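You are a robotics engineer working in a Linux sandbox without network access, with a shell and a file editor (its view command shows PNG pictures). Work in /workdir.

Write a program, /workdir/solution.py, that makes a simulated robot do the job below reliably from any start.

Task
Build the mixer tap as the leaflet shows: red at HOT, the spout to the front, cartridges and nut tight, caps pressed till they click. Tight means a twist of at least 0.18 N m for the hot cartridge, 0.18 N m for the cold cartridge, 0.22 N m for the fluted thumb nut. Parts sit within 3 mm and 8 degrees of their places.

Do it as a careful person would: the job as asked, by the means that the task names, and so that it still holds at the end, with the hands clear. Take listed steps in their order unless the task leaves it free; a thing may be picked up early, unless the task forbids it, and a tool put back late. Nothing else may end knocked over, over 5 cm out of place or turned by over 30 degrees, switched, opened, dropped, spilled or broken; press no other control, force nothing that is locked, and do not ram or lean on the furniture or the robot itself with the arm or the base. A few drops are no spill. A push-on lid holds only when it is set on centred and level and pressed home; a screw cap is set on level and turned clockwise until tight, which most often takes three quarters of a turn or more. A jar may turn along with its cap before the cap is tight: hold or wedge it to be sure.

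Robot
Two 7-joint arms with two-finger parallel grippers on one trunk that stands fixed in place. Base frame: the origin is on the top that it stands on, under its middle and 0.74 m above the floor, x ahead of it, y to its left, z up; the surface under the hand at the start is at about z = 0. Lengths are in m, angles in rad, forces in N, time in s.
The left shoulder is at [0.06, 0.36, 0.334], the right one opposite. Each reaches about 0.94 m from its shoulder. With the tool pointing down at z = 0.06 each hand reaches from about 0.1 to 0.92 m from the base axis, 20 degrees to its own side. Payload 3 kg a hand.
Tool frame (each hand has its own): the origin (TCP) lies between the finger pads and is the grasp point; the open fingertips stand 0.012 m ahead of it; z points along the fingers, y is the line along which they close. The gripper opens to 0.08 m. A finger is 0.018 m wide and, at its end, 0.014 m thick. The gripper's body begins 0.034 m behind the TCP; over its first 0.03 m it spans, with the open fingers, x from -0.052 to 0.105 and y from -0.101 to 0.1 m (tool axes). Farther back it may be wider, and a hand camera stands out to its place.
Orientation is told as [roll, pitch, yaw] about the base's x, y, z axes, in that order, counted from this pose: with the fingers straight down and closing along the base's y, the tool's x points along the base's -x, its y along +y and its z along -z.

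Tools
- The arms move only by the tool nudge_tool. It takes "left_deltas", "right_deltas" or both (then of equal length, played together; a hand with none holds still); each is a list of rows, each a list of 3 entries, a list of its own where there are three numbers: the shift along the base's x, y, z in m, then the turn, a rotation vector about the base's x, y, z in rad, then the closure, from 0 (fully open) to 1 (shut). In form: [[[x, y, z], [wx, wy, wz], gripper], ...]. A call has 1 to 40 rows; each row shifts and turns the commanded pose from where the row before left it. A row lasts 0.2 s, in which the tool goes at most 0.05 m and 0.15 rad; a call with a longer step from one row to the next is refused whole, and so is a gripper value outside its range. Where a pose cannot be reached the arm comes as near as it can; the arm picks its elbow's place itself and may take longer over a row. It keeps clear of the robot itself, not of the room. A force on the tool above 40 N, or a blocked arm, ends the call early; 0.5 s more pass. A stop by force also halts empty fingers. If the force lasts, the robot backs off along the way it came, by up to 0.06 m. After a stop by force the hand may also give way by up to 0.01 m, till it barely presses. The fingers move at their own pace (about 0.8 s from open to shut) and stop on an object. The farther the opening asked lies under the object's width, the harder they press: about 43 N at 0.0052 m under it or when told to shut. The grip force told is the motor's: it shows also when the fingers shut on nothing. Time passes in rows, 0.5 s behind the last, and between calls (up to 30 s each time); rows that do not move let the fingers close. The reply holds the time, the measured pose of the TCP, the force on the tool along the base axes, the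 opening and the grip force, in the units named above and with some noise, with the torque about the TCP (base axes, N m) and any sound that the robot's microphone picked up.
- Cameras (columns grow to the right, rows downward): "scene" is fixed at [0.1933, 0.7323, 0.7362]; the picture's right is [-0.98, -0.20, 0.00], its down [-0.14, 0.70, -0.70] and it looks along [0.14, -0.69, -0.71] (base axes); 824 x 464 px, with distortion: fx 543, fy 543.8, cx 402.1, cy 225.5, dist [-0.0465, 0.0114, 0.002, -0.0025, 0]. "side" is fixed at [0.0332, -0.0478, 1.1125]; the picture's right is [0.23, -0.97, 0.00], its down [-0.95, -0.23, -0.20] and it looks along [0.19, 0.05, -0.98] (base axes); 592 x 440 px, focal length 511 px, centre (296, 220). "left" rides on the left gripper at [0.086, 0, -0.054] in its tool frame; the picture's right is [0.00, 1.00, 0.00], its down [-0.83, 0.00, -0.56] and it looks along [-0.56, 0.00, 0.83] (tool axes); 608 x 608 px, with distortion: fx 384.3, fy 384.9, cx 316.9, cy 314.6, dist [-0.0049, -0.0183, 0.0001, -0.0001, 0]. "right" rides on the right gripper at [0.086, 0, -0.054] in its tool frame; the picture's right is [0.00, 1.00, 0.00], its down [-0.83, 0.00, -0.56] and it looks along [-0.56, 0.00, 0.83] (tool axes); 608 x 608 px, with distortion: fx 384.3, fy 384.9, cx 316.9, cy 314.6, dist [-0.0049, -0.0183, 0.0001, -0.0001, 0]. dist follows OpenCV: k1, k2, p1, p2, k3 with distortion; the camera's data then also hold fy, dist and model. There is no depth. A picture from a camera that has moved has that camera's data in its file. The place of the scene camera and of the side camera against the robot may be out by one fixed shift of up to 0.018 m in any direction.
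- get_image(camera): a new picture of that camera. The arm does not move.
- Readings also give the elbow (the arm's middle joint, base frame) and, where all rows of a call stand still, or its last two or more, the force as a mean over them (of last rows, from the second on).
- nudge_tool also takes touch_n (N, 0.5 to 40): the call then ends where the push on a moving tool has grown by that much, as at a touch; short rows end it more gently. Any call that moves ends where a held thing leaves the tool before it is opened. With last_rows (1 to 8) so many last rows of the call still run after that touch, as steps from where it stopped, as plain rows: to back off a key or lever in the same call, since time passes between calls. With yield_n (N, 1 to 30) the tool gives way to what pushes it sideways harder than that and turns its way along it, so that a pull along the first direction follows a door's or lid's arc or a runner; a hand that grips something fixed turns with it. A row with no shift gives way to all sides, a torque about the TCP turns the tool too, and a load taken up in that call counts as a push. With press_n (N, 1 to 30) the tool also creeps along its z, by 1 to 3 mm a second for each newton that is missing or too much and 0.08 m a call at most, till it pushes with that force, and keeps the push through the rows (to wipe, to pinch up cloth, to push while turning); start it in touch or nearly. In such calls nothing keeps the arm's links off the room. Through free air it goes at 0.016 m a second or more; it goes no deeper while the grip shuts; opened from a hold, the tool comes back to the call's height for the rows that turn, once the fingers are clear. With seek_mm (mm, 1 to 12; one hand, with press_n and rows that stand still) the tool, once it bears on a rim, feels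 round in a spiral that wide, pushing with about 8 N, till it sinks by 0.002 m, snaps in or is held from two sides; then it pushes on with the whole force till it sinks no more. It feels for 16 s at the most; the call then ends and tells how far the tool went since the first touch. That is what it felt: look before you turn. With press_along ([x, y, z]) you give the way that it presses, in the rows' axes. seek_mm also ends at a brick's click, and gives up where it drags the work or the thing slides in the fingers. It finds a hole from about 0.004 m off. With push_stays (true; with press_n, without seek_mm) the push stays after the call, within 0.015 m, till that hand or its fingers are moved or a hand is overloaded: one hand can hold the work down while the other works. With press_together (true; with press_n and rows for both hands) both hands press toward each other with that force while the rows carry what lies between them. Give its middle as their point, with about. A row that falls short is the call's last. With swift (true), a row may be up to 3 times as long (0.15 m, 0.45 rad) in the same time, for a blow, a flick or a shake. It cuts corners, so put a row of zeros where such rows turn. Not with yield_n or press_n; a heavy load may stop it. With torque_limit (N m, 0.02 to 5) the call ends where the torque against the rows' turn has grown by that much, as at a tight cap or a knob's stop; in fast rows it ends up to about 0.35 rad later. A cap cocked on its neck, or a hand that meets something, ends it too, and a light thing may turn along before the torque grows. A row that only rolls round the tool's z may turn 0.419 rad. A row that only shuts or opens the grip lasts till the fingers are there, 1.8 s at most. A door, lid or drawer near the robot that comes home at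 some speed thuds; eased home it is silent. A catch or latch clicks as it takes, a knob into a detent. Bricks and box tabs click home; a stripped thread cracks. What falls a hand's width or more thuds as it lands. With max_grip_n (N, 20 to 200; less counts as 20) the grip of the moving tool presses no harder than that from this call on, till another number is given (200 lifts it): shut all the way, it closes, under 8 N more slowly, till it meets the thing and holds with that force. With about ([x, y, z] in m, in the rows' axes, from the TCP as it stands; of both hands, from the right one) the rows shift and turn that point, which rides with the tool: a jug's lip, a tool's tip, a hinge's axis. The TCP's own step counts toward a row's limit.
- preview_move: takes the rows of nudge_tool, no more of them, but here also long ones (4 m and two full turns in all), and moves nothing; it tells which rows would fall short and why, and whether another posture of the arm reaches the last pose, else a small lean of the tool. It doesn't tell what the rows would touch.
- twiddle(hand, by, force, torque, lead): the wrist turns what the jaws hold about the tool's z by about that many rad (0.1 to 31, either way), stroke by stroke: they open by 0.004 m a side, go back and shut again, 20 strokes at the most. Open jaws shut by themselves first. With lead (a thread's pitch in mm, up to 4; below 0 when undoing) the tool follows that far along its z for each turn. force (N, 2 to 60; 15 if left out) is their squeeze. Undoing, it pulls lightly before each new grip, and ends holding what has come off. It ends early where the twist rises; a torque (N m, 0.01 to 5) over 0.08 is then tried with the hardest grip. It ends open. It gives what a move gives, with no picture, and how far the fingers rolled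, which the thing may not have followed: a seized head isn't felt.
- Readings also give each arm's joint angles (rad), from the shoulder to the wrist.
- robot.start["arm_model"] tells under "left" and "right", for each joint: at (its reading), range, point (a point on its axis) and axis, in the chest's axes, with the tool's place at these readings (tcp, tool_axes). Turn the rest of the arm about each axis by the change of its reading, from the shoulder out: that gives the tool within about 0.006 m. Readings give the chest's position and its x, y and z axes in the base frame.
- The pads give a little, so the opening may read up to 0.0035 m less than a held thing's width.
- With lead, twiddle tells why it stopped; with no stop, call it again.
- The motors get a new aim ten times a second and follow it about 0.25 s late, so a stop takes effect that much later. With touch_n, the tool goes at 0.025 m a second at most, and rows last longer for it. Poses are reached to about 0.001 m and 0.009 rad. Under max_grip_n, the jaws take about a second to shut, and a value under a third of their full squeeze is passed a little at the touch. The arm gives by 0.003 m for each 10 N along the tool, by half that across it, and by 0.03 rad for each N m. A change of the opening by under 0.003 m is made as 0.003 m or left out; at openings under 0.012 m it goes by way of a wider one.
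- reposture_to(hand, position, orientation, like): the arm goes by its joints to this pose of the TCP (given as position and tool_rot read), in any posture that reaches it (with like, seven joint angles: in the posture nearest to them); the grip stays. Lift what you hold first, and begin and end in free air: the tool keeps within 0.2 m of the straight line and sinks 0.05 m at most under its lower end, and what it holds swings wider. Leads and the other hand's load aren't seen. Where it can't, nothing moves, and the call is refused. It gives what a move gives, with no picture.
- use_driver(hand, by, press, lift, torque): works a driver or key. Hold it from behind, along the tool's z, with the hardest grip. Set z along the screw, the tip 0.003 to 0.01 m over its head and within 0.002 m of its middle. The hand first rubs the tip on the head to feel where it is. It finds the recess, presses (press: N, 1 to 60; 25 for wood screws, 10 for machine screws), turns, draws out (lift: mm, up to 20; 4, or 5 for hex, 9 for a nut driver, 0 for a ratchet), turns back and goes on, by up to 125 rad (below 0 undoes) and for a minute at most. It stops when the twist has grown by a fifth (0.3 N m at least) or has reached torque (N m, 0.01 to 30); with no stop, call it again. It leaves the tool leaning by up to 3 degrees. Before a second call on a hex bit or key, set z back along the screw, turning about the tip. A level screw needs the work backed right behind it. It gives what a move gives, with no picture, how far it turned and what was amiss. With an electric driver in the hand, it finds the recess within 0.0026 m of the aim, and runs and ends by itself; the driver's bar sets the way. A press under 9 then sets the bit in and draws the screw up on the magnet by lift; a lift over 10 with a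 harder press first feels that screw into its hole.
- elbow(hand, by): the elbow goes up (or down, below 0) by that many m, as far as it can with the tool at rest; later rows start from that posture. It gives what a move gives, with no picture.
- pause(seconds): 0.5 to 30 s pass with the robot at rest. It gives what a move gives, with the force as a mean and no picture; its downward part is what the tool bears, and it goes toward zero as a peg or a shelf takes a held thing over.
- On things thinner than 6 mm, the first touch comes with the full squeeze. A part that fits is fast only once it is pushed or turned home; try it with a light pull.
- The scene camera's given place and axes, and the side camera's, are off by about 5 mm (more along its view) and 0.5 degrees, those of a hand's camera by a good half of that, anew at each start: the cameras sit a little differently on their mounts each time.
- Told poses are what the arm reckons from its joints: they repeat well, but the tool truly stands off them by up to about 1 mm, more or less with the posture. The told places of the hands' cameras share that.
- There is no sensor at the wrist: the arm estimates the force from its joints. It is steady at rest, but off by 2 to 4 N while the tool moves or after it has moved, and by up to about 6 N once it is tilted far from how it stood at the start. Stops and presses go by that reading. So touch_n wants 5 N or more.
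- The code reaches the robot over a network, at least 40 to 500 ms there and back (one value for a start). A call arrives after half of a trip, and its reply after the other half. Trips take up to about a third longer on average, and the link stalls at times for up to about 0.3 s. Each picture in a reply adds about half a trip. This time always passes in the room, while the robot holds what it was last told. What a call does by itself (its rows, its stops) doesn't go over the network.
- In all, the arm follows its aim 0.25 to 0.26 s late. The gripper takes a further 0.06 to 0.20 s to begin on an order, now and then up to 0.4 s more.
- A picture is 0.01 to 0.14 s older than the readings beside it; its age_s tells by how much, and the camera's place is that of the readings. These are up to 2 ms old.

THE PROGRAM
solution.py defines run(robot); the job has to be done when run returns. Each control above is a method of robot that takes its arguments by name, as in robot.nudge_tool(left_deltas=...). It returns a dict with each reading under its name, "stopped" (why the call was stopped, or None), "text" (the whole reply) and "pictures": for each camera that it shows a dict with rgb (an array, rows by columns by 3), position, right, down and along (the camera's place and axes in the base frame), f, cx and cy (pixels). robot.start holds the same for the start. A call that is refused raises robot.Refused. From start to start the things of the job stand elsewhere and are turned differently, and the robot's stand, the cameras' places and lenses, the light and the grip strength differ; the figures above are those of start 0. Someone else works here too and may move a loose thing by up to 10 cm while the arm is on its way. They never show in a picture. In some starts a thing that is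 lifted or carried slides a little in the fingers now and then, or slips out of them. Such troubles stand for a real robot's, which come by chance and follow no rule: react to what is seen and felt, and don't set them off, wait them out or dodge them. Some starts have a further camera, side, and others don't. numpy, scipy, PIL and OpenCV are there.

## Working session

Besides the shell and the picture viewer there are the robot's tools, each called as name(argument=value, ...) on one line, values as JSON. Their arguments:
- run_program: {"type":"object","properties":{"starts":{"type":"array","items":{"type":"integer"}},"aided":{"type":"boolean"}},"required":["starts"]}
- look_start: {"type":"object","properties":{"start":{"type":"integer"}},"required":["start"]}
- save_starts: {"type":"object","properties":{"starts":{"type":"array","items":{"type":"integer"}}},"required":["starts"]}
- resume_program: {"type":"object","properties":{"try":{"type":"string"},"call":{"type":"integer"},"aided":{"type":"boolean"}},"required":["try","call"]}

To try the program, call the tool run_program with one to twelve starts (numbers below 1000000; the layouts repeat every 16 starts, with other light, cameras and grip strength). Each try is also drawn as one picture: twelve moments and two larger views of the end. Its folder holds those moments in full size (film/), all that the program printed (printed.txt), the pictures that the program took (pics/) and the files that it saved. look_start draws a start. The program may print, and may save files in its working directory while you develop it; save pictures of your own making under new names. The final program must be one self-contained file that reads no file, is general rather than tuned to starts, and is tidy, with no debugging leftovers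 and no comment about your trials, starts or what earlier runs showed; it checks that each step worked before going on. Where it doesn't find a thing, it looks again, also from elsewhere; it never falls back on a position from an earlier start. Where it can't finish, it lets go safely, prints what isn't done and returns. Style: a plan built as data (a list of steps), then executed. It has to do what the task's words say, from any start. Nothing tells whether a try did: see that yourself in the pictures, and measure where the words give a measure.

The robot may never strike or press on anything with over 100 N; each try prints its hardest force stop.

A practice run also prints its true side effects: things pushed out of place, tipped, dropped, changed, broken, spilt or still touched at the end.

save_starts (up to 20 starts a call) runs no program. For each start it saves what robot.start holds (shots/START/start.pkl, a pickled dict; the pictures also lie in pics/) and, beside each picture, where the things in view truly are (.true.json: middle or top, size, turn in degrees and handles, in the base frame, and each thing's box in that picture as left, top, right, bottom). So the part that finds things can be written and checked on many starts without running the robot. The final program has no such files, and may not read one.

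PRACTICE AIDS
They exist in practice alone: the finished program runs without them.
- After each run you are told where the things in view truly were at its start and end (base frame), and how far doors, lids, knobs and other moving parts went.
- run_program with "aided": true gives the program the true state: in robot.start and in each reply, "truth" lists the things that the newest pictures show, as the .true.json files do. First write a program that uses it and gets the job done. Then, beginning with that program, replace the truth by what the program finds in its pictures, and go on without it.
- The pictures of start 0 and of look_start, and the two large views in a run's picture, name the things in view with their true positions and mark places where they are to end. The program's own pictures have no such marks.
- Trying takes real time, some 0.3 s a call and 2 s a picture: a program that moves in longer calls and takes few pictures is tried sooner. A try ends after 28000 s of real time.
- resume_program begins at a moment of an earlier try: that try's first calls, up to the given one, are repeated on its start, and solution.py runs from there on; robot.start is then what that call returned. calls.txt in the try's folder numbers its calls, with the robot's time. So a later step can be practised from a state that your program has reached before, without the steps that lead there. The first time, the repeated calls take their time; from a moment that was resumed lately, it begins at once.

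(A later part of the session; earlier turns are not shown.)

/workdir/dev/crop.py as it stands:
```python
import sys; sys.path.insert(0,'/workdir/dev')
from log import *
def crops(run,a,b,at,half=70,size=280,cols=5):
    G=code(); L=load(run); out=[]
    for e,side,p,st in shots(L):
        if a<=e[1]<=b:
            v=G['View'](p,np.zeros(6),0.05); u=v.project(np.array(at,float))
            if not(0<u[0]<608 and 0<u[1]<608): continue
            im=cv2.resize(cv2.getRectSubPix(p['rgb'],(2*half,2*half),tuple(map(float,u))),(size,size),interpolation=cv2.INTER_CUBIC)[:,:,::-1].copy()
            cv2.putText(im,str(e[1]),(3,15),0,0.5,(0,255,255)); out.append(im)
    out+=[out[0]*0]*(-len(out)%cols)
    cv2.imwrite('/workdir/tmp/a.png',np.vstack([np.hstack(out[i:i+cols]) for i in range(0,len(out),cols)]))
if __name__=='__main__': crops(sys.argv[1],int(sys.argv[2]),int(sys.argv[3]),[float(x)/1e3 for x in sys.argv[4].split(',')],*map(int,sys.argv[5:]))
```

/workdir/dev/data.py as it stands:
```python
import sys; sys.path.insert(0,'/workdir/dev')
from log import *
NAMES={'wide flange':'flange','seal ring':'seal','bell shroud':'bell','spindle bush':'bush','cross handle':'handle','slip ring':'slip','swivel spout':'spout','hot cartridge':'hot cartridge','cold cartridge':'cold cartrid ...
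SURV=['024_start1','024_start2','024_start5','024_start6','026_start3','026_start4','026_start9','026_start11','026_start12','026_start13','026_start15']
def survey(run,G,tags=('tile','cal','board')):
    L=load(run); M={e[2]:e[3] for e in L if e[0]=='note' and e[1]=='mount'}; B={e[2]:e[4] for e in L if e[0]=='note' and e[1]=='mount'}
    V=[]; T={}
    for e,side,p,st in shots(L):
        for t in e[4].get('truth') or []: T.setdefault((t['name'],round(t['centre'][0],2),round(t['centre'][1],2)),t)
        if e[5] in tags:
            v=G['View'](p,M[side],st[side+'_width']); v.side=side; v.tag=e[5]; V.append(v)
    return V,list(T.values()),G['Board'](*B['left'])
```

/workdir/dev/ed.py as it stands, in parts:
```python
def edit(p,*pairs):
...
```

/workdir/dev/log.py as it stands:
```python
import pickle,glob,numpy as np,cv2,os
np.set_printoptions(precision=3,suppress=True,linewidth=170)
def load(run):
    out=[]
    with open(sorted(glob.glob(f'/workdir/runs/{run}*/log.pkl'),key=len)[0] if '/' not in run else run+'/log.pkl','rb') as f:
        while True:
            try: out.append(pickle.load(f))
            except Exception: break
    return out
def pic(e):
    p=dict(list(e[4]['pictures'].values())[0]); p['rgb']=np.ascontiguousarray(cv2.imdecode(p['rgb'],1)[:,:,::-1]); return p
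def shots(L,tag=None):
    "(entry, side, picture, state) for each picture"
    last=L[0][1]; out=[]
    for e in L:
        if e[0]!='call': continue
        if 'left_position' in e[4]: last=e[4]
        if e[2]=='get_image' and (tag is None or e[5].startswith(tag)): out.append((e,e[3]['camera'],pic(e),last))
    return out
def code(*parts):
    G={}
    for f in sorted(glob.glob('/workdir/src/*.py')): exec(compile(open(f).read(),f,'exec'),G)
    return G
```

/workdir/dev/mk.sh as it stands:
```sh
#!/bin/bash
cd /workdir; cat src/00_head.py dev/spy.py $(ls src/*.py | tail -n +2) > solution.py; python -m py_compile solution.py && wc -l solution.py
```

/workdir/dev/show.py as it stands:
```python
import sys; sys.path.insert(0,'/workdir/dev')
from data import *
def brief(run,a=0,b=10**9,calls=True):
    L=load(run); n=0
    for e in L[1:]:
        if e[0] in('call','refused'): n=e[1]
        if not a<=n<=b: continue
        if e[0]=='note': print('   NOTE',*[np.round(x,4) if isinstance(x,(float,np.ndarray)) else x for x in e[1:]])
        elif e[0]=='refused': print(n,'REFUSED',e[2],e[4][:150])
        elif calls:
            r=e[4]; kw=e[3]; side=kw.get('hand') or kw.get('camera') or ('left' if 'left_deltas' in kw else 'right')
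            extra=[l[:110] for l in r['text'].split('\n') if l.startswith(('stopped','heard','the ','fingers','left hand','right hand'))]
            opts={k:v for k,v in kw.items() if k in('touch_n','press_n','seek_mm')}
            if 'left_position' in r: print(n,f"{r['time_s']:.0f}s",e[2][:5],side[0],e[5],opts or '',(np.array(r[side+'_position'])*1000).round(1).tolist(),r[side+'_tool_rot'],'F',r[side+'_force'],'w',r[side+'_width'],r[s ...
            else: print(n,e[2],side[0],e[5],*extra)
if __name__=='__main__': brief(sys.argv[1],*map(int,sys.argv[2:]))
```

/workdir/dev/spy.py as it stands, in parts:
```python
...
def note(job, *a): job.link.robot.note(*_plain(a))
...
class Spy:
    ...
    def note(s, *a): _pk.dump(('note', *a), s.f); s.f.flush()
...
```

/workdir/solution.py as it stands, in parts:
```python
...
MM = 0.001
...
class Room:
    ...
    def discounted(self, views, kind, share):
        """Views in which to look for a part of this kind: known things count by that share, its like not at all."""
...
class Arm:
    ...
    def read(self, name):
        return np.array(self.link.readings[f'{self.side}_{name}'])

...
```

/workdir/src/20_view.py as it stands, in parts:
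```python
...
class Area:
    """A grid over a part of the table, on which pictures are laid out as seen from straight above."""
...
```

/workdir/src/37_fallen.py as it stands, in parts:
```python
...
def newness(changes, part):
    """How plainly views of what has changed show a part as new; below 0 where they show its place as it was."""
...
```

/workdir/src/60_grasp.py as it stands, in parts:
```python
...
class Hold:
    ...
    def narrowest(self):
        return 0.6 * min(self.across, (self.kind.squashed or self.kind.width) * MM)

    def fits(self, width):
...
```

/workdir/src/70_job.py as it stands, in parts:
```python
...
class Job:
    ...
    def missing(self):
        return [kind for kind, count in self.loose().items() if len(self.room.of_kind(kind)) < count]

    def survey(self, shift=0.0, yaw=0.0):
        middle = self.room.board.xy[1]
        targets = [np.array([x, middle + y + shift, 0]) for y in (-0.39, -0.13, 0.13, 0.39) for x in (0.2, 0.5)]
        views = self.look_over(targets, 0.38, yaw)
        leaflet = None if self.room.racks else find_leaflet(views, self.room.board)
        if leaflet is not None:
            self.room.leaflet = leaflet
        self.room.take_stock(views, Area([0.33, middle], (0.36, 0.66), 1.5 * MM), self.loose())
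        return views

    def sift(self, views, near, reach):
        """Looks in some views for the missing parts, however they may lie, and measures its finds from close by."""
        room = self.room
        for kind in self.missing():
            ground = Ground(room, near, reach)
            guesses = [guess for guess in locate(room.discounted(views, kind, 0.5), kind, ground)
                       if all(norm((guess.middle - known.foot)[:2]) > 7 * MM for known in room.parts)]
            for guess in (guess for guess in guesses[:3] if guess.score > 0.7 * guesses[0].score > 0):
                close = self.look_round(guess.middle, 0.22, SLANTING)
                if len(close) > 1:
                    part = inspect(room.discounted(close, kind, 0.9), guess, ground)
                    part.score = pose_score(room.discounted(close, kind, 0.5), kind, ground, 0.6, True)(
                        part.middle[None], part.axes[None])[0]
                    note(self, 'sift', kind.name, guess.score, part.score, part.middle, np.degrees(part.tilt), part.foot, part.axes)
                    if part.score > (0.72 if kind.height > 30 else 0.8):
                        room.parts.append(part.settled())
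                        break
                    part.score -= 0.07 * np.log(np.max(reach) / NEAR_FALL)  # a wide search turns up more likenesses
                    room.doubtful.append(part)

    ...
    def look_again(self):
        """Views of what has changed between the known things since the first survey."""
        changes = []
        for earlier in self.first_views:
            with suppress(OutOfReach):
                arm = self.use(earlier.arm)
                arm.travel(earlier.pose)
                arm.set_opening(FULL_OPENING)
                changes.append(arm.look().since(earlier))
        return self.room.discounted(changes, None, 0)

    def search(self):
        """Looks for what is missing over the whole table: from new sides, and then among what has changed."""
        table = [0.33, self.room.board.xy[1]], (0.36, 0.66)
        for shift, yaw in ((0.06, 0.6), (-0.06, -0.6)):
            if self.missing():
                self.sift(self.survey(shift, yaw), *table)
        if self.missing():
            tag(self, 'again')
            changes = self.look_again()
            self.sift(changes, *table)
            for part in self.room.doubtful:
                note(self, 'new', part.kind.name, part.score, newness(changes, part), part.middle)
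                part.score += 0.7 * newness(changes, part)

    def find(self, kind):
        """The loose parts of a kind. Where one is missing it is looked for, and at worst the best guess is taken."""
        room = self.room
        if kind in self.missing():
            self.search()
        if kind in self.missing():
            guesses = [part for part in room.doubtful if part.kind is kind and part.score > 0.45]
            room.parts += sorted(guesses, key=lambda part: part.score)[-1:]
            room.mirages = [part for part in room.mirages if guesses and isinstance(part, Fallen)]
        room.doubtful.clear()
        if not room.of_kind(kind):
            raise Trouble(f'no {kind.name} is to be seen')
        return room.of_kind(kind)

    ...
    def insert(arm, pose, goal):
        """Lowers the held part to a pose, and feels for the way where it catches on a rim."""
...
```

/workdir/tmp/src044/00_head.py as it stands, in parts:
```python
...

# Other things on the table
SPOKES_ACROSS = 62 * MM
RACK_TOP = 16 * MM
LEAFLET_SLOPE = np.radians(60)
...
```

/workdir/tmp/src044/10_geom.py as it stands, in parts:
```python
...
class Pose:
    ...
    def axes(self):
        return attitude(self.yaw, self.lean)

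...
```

```bash
cd /workdir && python dev/notes.py 045_start42 2>&1 | cut -c1-150 | head -70; python - <<'EOF'
import sys; sys.path.insert(0,'dev')
from log import *
L=load('045_start42'); n=0;c=0
for e in L:
    if e[0]=='call': n=e[1]
    if e[0]=='note' and e[1]=='new' and c<40: c+=1; print(n,e[2],'%.2f %.2f'%(e[3],e[4]),np.round(np.array(e[5])*1e3))
EOF
```

```text
70 sift cold cartridge 0.40>0.89 [238, -312, 34] t0 | true [238, -311, 34] t0
76 sift seal 0.55>0.59 [426, 23, 16] t66 | true [370, 48, 49] t0
83 sift seal 0.55>0.63 [269, -259, 15] t90 | true [442, -162, 15] t90
90 sift seal 0.53>0.56 [539, 8, 15] t66 | true [370, 48, 49] t0
98 sift seal 0.61>0.60 [424, -42, 17] t66 | true [370, 48, 49] t0
104 sift seal 0.46>0.42 [416, -157, 13] t26 | true [442, -162, 15] t90
110 felt seal None
136 sift seal 0.34>0.47 [443, -161, 15] t90 | true [442, -162, 15] t90
142 sift seal 0.32>0.65 [269, -259, 15] t90 | true [442, -162, 15] t90
166 sift seal 0.39>0.46 [443, -161, 15] t90 | true [442, -162, 15] t90
172 sift seal 0.34>0.64 [269, -262, 15] t90 | true [442, -162, 15] t90
200 sift seal 0.29>0.48 [443, -162, 15] t90 | true [442, -162, 15] t90
206 sift seal 0.23>0.44 [416, -157, 12] t28 | true [442, -162, 15] t90
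206 plan seal right [447, -166, 28] yaw 2.3 lean 0.0 ASIDE
214 TROUBLE the jaws did not close on the seal as they should
228 sift seal 0.70>0.60 [244, -261, 30] t29 | true [442, -159, 15] t90
234 sift seal 0.57>0.62 [269, -263, 15] t90 | true [442, -159, 15] t90
240 sift seal 0.47>0.36 [414, -99, 14] t22 | true [442, -159, 15] t90
246 sift seal 0.46>0.41 [435, -138, 16] t61 | true [442, -159, 15] t90
252 sift seal 0.44>0.41 [417, -156, 12] t30 | true [442, -159, 15] t90
269 plan seal left [243, -257, 39] yaw 1.5 lean 0.35 
274 pre seal [243, -257, 24] [246, -256, 24] face 0.04 | true [442, -159, 15] t90
274 TROUBLE the seal is not where it was
293 sift seal 0.73>0.32 [443, -159, 15] t90 | true [442, -159, 15] t90
299 sift seal 0.55>0.71 [236, -363, 39] t51 | true [442, -159, 15] t90
305 sift seal 0.51>0.62 [269, -261, 15] t90 | true [442, -159, 15] t90
311 sift seal 0.52>0.62 [270, -258, 15] t90 | true [442, -159, 15] t90
317 sift seal 0.50>0.63 [264, -305, 15] t90 | true [442, -159, 15] t90
323 sift seal 0.45>0.64 [266, -285, 15] t90 | true [442, -159, 15] t90
347 sift seal 0.35>0.70 [267, -284, 15] t90 | true [442, -159, 15] t90
371 sift seal 0.35>0.65 [270, -260, 15] t90 | true [442, -159, 15] t90
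378 sift seal 0.31>0.48 [427, 88, 13] t71 | true [370, 48, 49] t0
407 sift seal 0.20>0.48 [426, -135, 13] t66 | true [442, -159, 15] t90
413 sift seal 0.15>0.30 [443, -159, 15] t90 | true [442, -159, 15] t90
413 plan seal right [240, -365, 45] yaw 5.7 lean 0.8 ASIDE
421 TROUBLE the jaws did not close on the seal as they should
435 sift seal 0.58>0.61 [232, -361, 36] t44 | true [442, -159, 15] t90
441 sift seal 0.58>0.16 [345, -172, 15] t90 | true [442, -159, 15] t90
447 sift seal 0.53>0.64 [270, -261, 15] t90 | true [442, -159, 15] t90
453 sift seal 0.51>0.70 [258, -358, 14] t90 | true [442, -159, 15] t90
459 sift seal 0.51>0.65 [263, -314, 15] t90 | true [442, -159, 15] t90
464 sift seal 0.48>0.66 [257, -367, 14] t86 | true [442, -159, 15] t90
488 sift seal 0.37>0.65 [269, -260, 15] t90 | true [442, -159, 15] t90
495 sift seal 0.37>0.69 [344, 314, 16] t86 | true [370, 48, 49] t0
518 sift seal 0.38>0.56 [265, -252, 14] t56 | true [442, -159, 15] t90
525 sift seal 0.33>0.50 [427, 94, 15] t71 | true [370, 48, 49] t0
553 sift seal 0.16>0.33 [443, -159, 15] t90 | true [442, -159, 15] t90
559 sift seal 0.15>0.36 [442, -159, 15] t90 | true [442, -159, 15] t90
565 sift seal 0.15>0.14 [210, 347, 3] t0 | true [370, 48, 49] t0
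565 plan seal right [236, -361, 45] yaw -0.1 lean 0.8 ASIDE
573 TROUBLE the jaws did not close on the seal as they should
587 sift seal 0.56>0.60 [236, -363, 36] t48 | true [442, -159, 15] t90
593 sift seal 0.52>0.12 [401, -172, 15] t90 | true [442, -159, 15] t90
599 sift seal 0.52>0.69 [265, -296, 15] t90 | true [442, -159, 15] t90
605 sift seal 0.52>0.66 [261, -336, 15] t90 | true [442, -159, 15] t90
611 sift seal 0.50>0.68 [263, -316, 15] t90 | true [442, -159, 15] t90
617 sift seal 0.48>0.65 [257, -365, 15] t90 | true [442, -159, 15] t90
634 plan seal left [243, -257, 39] yaw 1.5 lean 0.35 
639 pre seal [243, -257, 24] [245, -255, 24] face -0.01 | true [442, -159, 15] t90
639 TROUBLE the seal is not where it was
658 sift seal 0.73>0.30 [443, -159, 15] t90 | true [442, -159, 15] t90
664 sift seal 0.52>0.62 [269, -264, 15] t90 | true [442, -159, 15] t90
670 sift seal 0.45>0.64 [268, -273, 15] t90 | true [442, -159, 15] t90
676 sift seal 0.44>0.64 [264, -310, 15] t90 | true [442, -159, 15] t90
700 sift seal 0.37>0.64 [269, -262, 15] t90 | true [442, -159, 15] t90
706 sift seal 0.34>0.68 [265, -295, 15] t90 | true [442, -159, 15] t90
730 sift seal 0.34>0.63 [269, -261, 15] t90 | true [442, -159, 15] t90
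735 sift seal 0.33>0.66 [256, -372, 15] t83 | true [442, -159, 15] t90
763 sift seal 0.21>0.48 [425, -132, 14] t64 | true [442, -159, 15] t90
769 sift seal 0.15>0.31 [443, -159, 15] t90 | true [442, -159, 15] t90
206 seal 0.50 -0.25 [426.  23.  16.]
206 seal 0.54 -0.25 [ 269. -259.   15.]
206 seal 0.47 -0.22 [539.   8.  15.]
206 seal 0.60 -0.25 [424. -42.  17.]
206 seal 0.42 -0.09 [ 416. -157.   13.]
206 seal 0.31 0.61 [ 443. -161.   15.]
206 seal 0.48 -0.25 [ 269. -259.   15.]
206 seal 0.30 0.60 [ 443. -161.   15.]
206 seal 0.48 -0.24 [ 269. -262.   15.]
206 seal 0.31 0.61 [ 443. -162.   15.]
206 seal 0.27 -0.09 [ 416. -157.   12.]
413 seal 0.23 0.04 [ 443. -159.   15.]
413 seal 0.61 -0.18 [ 236. -363.   39.]
413 seal 0.53 -0.25 [ 269. -261.   15.]
413 seal 0.62 -0.25 [ 270. -258.   15.]
413 seal 0.63 -0.23 [ 264. -305.   15.]
413 seal 0.64 -0.23 [ 266. -285.   15.]
413 seal 0.53 -0.23 [ 267. -284.   15.]
413 seal 0.48 -0.25 [ 270. -260.   15.]
413 seal 0.32 -0.25 [427.  88.  13.]
413 seal 0.32 -0.11 [ 426. -135.   13.]
413 seal 0.14 0.04 [ 443. -159.   15.]
565 seal 0.52 0.00 [ 232. -361.   36.]
565 seal 0.07 -0.26 [ 345. -172.   15.]
565 seal 0.55 -0.25 [ 270. -261.   15.]
565 seal 0.70 -0.25 [ 258. -358.   14.]
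565 seal 0.65 -0.22 [ 263. -314.   15.]
565 seal 0.66 -0.22 [ 257. -367.   14.]
565 seal 0.49 -0.25 [ 269. -260.   15.]
565 seal 0.52 -0.23 [344. 314.  16.]
565 seal 0.40 -0.26 [ 265. -252.   14.]
565 seal 0.33 -0.22 [427.  94.  15.]
565 seal 0.16 0.00 [ 443. -159.   15.]
565 seal 0.19 0.00 [ 442. -159.   15.]
565 seal -0.03 -0.05 [210. 347.   3.]
769 seal 0.21 0.03 [ 443. -159.   15.]
769 seal 0.62 -0.26 [ 269. -264.   15.]
769 seal 0.64 -0.23 [ 268. -273.   15.]
769 seal 0.64 -0.24 [ 264. -310.   15.]
769 seal 0.47 -0.25 [ 269. -262.   15.]
```

```bash
cd /workdir && python dev/show.py 045_start42 207 216 | cut -c1-260; python dev/notes.py 045_start42 | grep -v sift | cut -c1-150 | tail -12
```

```text
207 676s nudge r tile  [418.5, -144.7, 148.6] [0.002, 0.201, -1.286] F [0.8, -0.3, -2.3] w 0.0253 0.1
208 681s repos r tile  [447.6, -165.8, 160.0] [0.003, -0.001, 2.341] F [-0.1, -0.5, -2.0] w 0.0253 0.0
209 preview_move r tile
210 685s nudge r tile {'touch_n': 8} [447.3, -165.8, 83.2] [0.003, -0.001, 2.339] F [-0.2, 0.5, 0.7] w 0.0253 0.0
211 686s nudge r tile  [447.3, -165.9, 57.5] [0.003, -0.001, 2.341] F [0.2, -1.5, 1.1] w 0.0253 0.2
212 688s nudge r tile {'touch_n': 6} [447.4, -166.0, 27.6] [0.003, -0.001, 2.339] F [-0.7, -1.2, 1.4] w 0.0253 0.1
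213 690s nudge r tile  [447.4, -166.2, 27.8] [0.003, -0.001, 2.339] F [-0.6, -1.1, 1.3] w 0.0024 16.8
214 692s nudge r tile  [447.4, -166.2, 27.7] [0.003, -0.001, 2.339] F [-0.7, -1.1, 1.2] w 0.0253 0.0
   NOTE trouble set the seal on the cold seat the jaws did not close on the seal as they should
   NOTE step set the seal on the cold seat
215 693s nudge r tile  [447.0, -166.2, 82.8] [0.002, 0.0, 2.339] F [0.7, -0.7, -2.7] w 0.0253 0.0
216 694s nudge r tile  [446.4, -166.6, 159.5] [0.0, 0.0, 2.339] F [1.0, -1.1, -0.6] w 0.0253 0.1
573 TROUBLE the jaws did not close on the seal as they should
634 plan seal left [243, -257, 39] yaw 1.5 lean 0.35 
639 pre seal [243, -257, 24] [245, -255, 24] face -0.01 | true [442, -159, 15] t90
639 TROUBLE the seal is not where it was
769 plan seal right [267, -279, 33] yaw 1.5 lean 0.65 ASIDE
777 TROUBLE the jaws did not close on the seal as they should
832 plan seal left [243, -257, 39] yaw 1.5 lean 0.35 
837 pre seal [243, -257, 24] [247, -256, 24] face 0.07 | true [442, -159, 15] t90
837 TROUBLE the seal is not where it was
979 in cold cartridge 2.0/0.0
995 plan seal right [264, -313, 33] yaw 1.5 lean 0.8 ASIDE
1003 TROUBLE the jaws did not close on the seal as they should
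```

```bash
cd /workdir && cat > tmp/e.py <<'EOF'
import sys; sys.path.insert(0,'dev')
from ed import edit
edit('60_grasp.py',("        return 0.6 * min(self.across, (self.kind.squashed or self.kind.width) * MM)\n",
"        width = min(self.across, (self.kind.squashed or self.kind.width) * MM)\n        return min(0.6 * width, width - 4.3 * MM)\n"))
edit('70_job.py',("return self.room.discounted(changes, None, 0)","return replace(self.room, mirages=[]).discounted(changes, None, 0)"),
("part.score += 0.7 * newness","part.score += newness"))
EOF
python tmp/e.py; bash dev/mk.sh; cat dev/resume.py >> solution.py; echo "resume(5,(380,-100,60),7,'042_start42'); TRIES=4" >> solution.py
```

```text
2561 solution.py
```

resume_program(try="042_start42", call=145, aided=true)

```text
start 42: the program ran to its end; ended at 1191 s after 473 calls; force stops 0; side effects: none; picture: runs/046_start42/film.png
truly, at the start (base frame, m): wide flange middle [0.229, 0.339, 0.005], turned 174.0 degrees; seal ring middle [0.317, 0.31, 0.027], turned -74.0 degrees; bell shroud middle [0.23, 0.2, 0.022], turned 17.0 degrees; spindle bush middle [0.219, -0.057, 0.006], turned 94.0 degrees; cross handle middle [0.152, 0.062, 0.007], turned -163.0 degrees; slip ring middle [0.347, 0.206, 0.027], turned -74.0 degrees; wide flange middle [0.226, -0.486, 0.005], turned -173.0 degrees; seal ring middle [0.244, -0.258, 0.027], turned -97.0 degrees; bell shroud middle [0.168, -0.169, 0.022], turned -162.0 degrees; spindle bush middle [0.455, -0.385, 0.006], turned 38.0 degrees; cross handle middle [0.45, -0.198, 0.007], turned 111.0 degrees; slip ring middle [0.232, -0.365, 0.027], turned -97.0 degrees; swivel spout middle [0.24, 0.067, 0.023], turned -1.0 degrees; hot cartridge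 middle [0.332, 0.258, 0.034], turned -74.0 degrees; index cap middle [0.409, 0.228, 0.006], turned -35.0 degrees; cold cartridge middle [0.238, -0.311, 0.034], turned -97.0 degrees
truly, at the end (base frame, m): 
9 old views
While trying to set the seal on the cold seat: the right arm finds no clear way.
While trying to set the seal on the cold seat: the seal is not where it was.
The tap is built.
real 744 cpu 171
```

```bash
cd /workdir && python dev/notes.py 046_start42 | cut -c1-150 | tail -42;  python dev/crop.py 046_start42 440 480 370,-109,49 90
```

```text
70 sift cold cartridge 0.39>0.89 [238, -312, 32] t0 | true [238, -311, 34] t0
76 sift seal 0.58>0.59 [245, -260, 25] t29 | true [442, -162, 15] t90
82 sift seal 0.52>0.65 [269, -258, 15] t90 | true [442, -162, 15] t90
88 sift seal 0.42>0.25 [434, -150, 13] t90 | true [442, -162, 15] t90
94 sift seal 0.60>0.58 [425, -38, 14] t66 | true [370, 48, 49] t0
100 sift seal 0.56>0.49 [426, -113, 13] t66 | true [442, -162, 15] t90
106 sift seal 0.46>0.47 [365, -112, 45] t33 | true [442, -162, 15] t90
112 felt seal None
138 sift seal 0.35>0.50 [443, -161, 15] t90 | true [442, -162, 15] t90
144 sift seal 0.33>0.63 [269, -264, 15] t90 | true [442, -162, 15] t90
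168 sift seal 0.39>0.47 [443, -161, 15] t90 | true [442, -162, 15] t90
175 sift seal 0.35>0.62 [354, 205, 32] t21 | true [370, 48, 49] t0
204 sift seal 0.29>0.53 [443, -161, 15] t90 | true [442, -162, 15] t90
210 sift seal 0.21>0.44 [416, -156, 13] t27 | true [442, -162, 15] t90
210 plan seal right [441, -160, 25] yaw 5.4 lean 0.8 ASIDE
217 high seal
226 TROUBLE the right arm finds no clear way
229 in seal 1.5/1.0
245 sift seal 0.77>0.57 [560, -452, 15] t90 | true [560, -451, 15] t90
251 sift seal 0.77>0.60 [560, -453, 15] t90 | true [560, -451, 15] t90
269 plan seal left [243, -257, 39] yaw 1.5 lean 0.35 
274 pre seal [243, -257, 24] [246, -256, 24] face 0.04 | true [370, 48, 49] t0
274 TROUBLE the seal is not where it was
293 sift seal 0.56>0.76 [259, -347, 17] t86 | true [560, -451, 15] t90
299 sift seal 0.50>0.65 [269, -259, 15] t90 | true [370, 48, 49] t0
305 sift seal 0.47>0.70 [236, -364, 36] t50 | true [560, -451, 15] t90
311 sift seal 0.50>0.66 [269, -261, 15] t90 | true [370, 48, 49] t0
317 sift seal 0.47>0.64 [265, -300, 15] t90 | true [560, -451, 15] t90
323 sift seal 0.43>0.61 [267, -280, 15] t90 | true [560, -451, 15] t90
346 sift seal 0.30>0.62 [342, 321, 16] t84 | true [370, 48, 49] t0
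352 sift seal 0.30>0.46 [427, 89, 16] t73 | true [370, 48, 49] t0
375 sift seal 0.39>0.60 [560, -452, 15] t90 | true [560, -451, 15] t90
381 sift seal 0.36>0.66 [268, -269, 15] t90 | true [370, 48, 49] t0
409 sift seal 0.35>0.62 [560, -453, 15] t90 | true [560, -451, 15] t90
409 plan seal right [559, -448, 24] yaw 1.9 lean 1.05 ASIDE
419 in seal 3.5/3.9
435 sift seal 1.09>0.83 [564, -452, 3] t0 | true [563, -451, 3] t180
435 plan seal right [564, -452, 14] yaw -5.9 lean 0 
446 in seal 51.1/51.4
457 pinch 0.0291
467 pinch 0.0291
```

View /workdir/tmp/a.png

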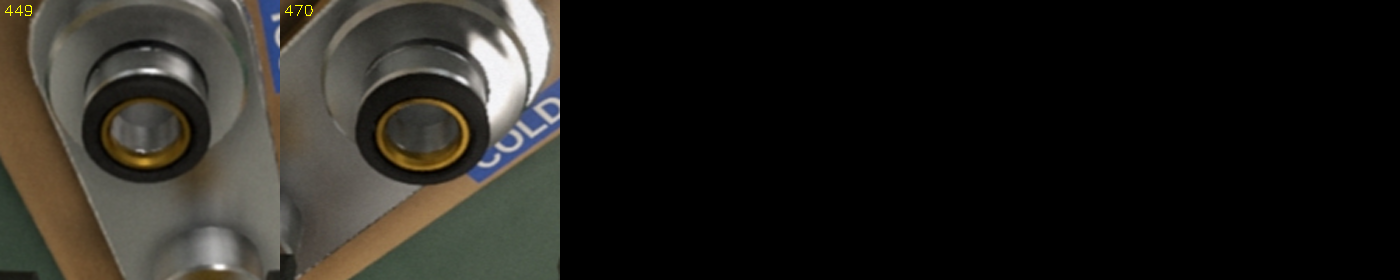

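```bash
cd /workdir && cat > tmp/e.py <<'EOF'
import sys; sys.path.insert(0,'dev')
from ed import edit
edit('70_job.py',("    def sift(self, views, near, reach):","    def sift(self, views, near, reach, changes=()):"),
('''                        part.middle[None], part.axes[None])[0]
''','''                        part.middle[None], part.axes[None])[0] + newness(changes, part)
                    note(self, 'new', kind.name, part.score, newness(changes, part), part.middle)
'''),
(("    def search(self):","    def find(self"),'''    def search(self):
        """Looks for what is missing over the whole table: among what has changed, and then from new sides."""
        if self.missing():
            middle, changes = [0.33, self.room.board.xy[1]], self.look_again()
            self.sift(changes, middle, TABLE_HALF, changes)
            for shift, yaw in takewhile(lambda _: self.missing(), ((0.06, 0.6), (-0.06, -0.6))):
                self.sift(self.survey(shift, yaw), middle, TABLE_HALF, changes)

'''),("Area([0.33, middle], (0.36, 0.66), 1.5 * MM)","Area([0.33, middle], TABLE_HALF, 1.5 * MM)"))
edit('00_head.py',("SPOKES_ACROSS = 62 * MM\n","TABLE_HALF = (0.36, 0.66)\nSPOKES_ACROSS = 62 * MM\n"),("# Other things on the table","# The table and other things on it"))
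EOF
python tmp/e.py; cat dev/notes.py; grep -n "dark\|green" -r dev/*.py | head -5; ls shots | head -30
```

```text
import sys; sys.path.insert(0,'/workdir/dev')
from log import *
from data import NAMES
def notes(run,a=0,b=10**9):
    L=load(run); n=0; T=[]; r=lambda v:(np.array(v)*1e3).round().astype(int).tolist()
    def truth(name,at):
        c=[t for t in T if NAMES.get(t['name'],'').split()[-1:]==name.split()[-1:]]
        if not c: return ''
        t=min(c,key=lambda t:np.linalg.norm(np.subtract(t['centre'],at)[:2])); return f"| true {r(t['centre'])} t{t['tilt']}"
    for e in L[1:]:
        if e[0] in('call','refused'): n=e[1]
        if e[0]=='call' and e[4].get('truth'): T=e[4]['truth']
        if not a<=n<=b: continue
        if e[0]=='call' and e[4].get('stopped') and 'passed its limit' in e[4]['stopped']: print(n,'FORCE',e[5],e[4]['stopped'][50:90])
        if e[0]!='note': continue
        k=e[1]
        if k=='sift': print(n,f'sift {e[2]} {e[3]:.2f}>{e[4]:.2f} {r(e[5])} t{e[6]:.0f}',truth(e[2],e[5]))
        elif k=='plan': print(n,f"plan {e[2]} {e[3]} {r(e[4]['at'])} yaw {e[4]['yaw']:.1f} lean {e[4]['lean']}",'ASIDE' if e[7] else '')
        elif k=='pre' and (e[8]<0.6 or np.linalg.norm(e[3]-e[5])>0.003): print(n,f'pre {e[2]} {r(e[3])} {r(e[5])} face {e[8]:.2f}',truth(e[2],e[5]))
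        elif k=='in' : print(n,f'in {e[2]} {e[3]*1e3:.1f}/{e[4]*1e3:.1f}')
        elif k=='trouble': print(n,'TROUBLE',e[3])
        elif k in('drop','felt','high','aside','gauge','pinch'): print(n,*e[1:])
if __name__=='__main__': notes(sys.argv[1],*map(int,sys.argv[2:]))
dev/edges.py:12:        im=cv2.remap(v.rgb,uv[...,0],uv[...,1],cv2.INTER_LINEAR); g=acc.astype(int); green=(g[...,1]>g[...,0]*1.1)
dev/edges.py:13:        acc[ok&~green]=im[ok&~green]
0
1
10
11
12
13
14
15
2
3
4
5
6
7
8
9
```

```bash
cd /workdir && cat > tmp/e.py <<'EOF'
import sys; sys.path.insert(0,'dev')
from ed import edit
edit('70_job.py',("            self.sift(changes, middle, TABLE_HALF, changes)\n","""            for part in self.room.doubtful:
                part.score += newness(changes, part)
            self.sift(changes, middle, TABLE_HALF, changes)
"""),("part.score > 0.45]","part.score > 0.38]"))
EOF
python tmp/e.py; sed -i "s/        elif k=='plan'/        elif k=='new' and e[4]: print(n,'  new %.2f'%e[4])\n        elif k=='plan'/" dev/notes.py
bash dev/mk.sh; cat dev/inject.py >> solution.py; echo "Butter.P=0.25" >> solution.py; python -c "import ast;ast.parse(open('solution.py').read())"
python - <<'EOF'
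import cv2,glob,numpy as np
for d in sorted(glob.glob('/workdir/runs/04[0-2]_start*')):
    f=glob.glob(d+'/pics/00[0-2]_left.png')+glob.glob(d+'/pics/00[0-2]_right.png')
    if f: print(d.split('/')[-1],np.median(cv2.imread(f[0])[100:400].reshape(-1,3),0)[::-1],end='; ')
EOF
df -h /workdir | tail -1
```

```text
2559 solution.py
041_start1 [44. 54. 44.]; 041_start13 [76. 92. 71.]; 041_start14 [60. 73. 59.]; 041_start22 [57. 74. 62.]; 041_start28 [57. 69. 55.]; 041_start3 [57. 69. 54.]; 041_start5 [64. 79. 61.]; 041_start9 [50. 64. 51.]; 042_start32 [48. 60. 49.]; 042_start33 [66. 76. 68.]; 042_start34 [79. 92. 76.]; 042_start35 [52. 63. 49.]; 042_start36 [71. 83. 69.]; 042_start37 [48. 61. 49.]; 042_start38 [140. 132. 110.]; 042_start39 [49. 58. 43.]; 042_start40 [52. 67. 54.]; 042_start41 [61. 70. 57.]; 042_start42 [86. 73. 58.]; 042_start43 [45. 58. 49.]; /dev/vda        252G  5.1G   77G   7% /
```

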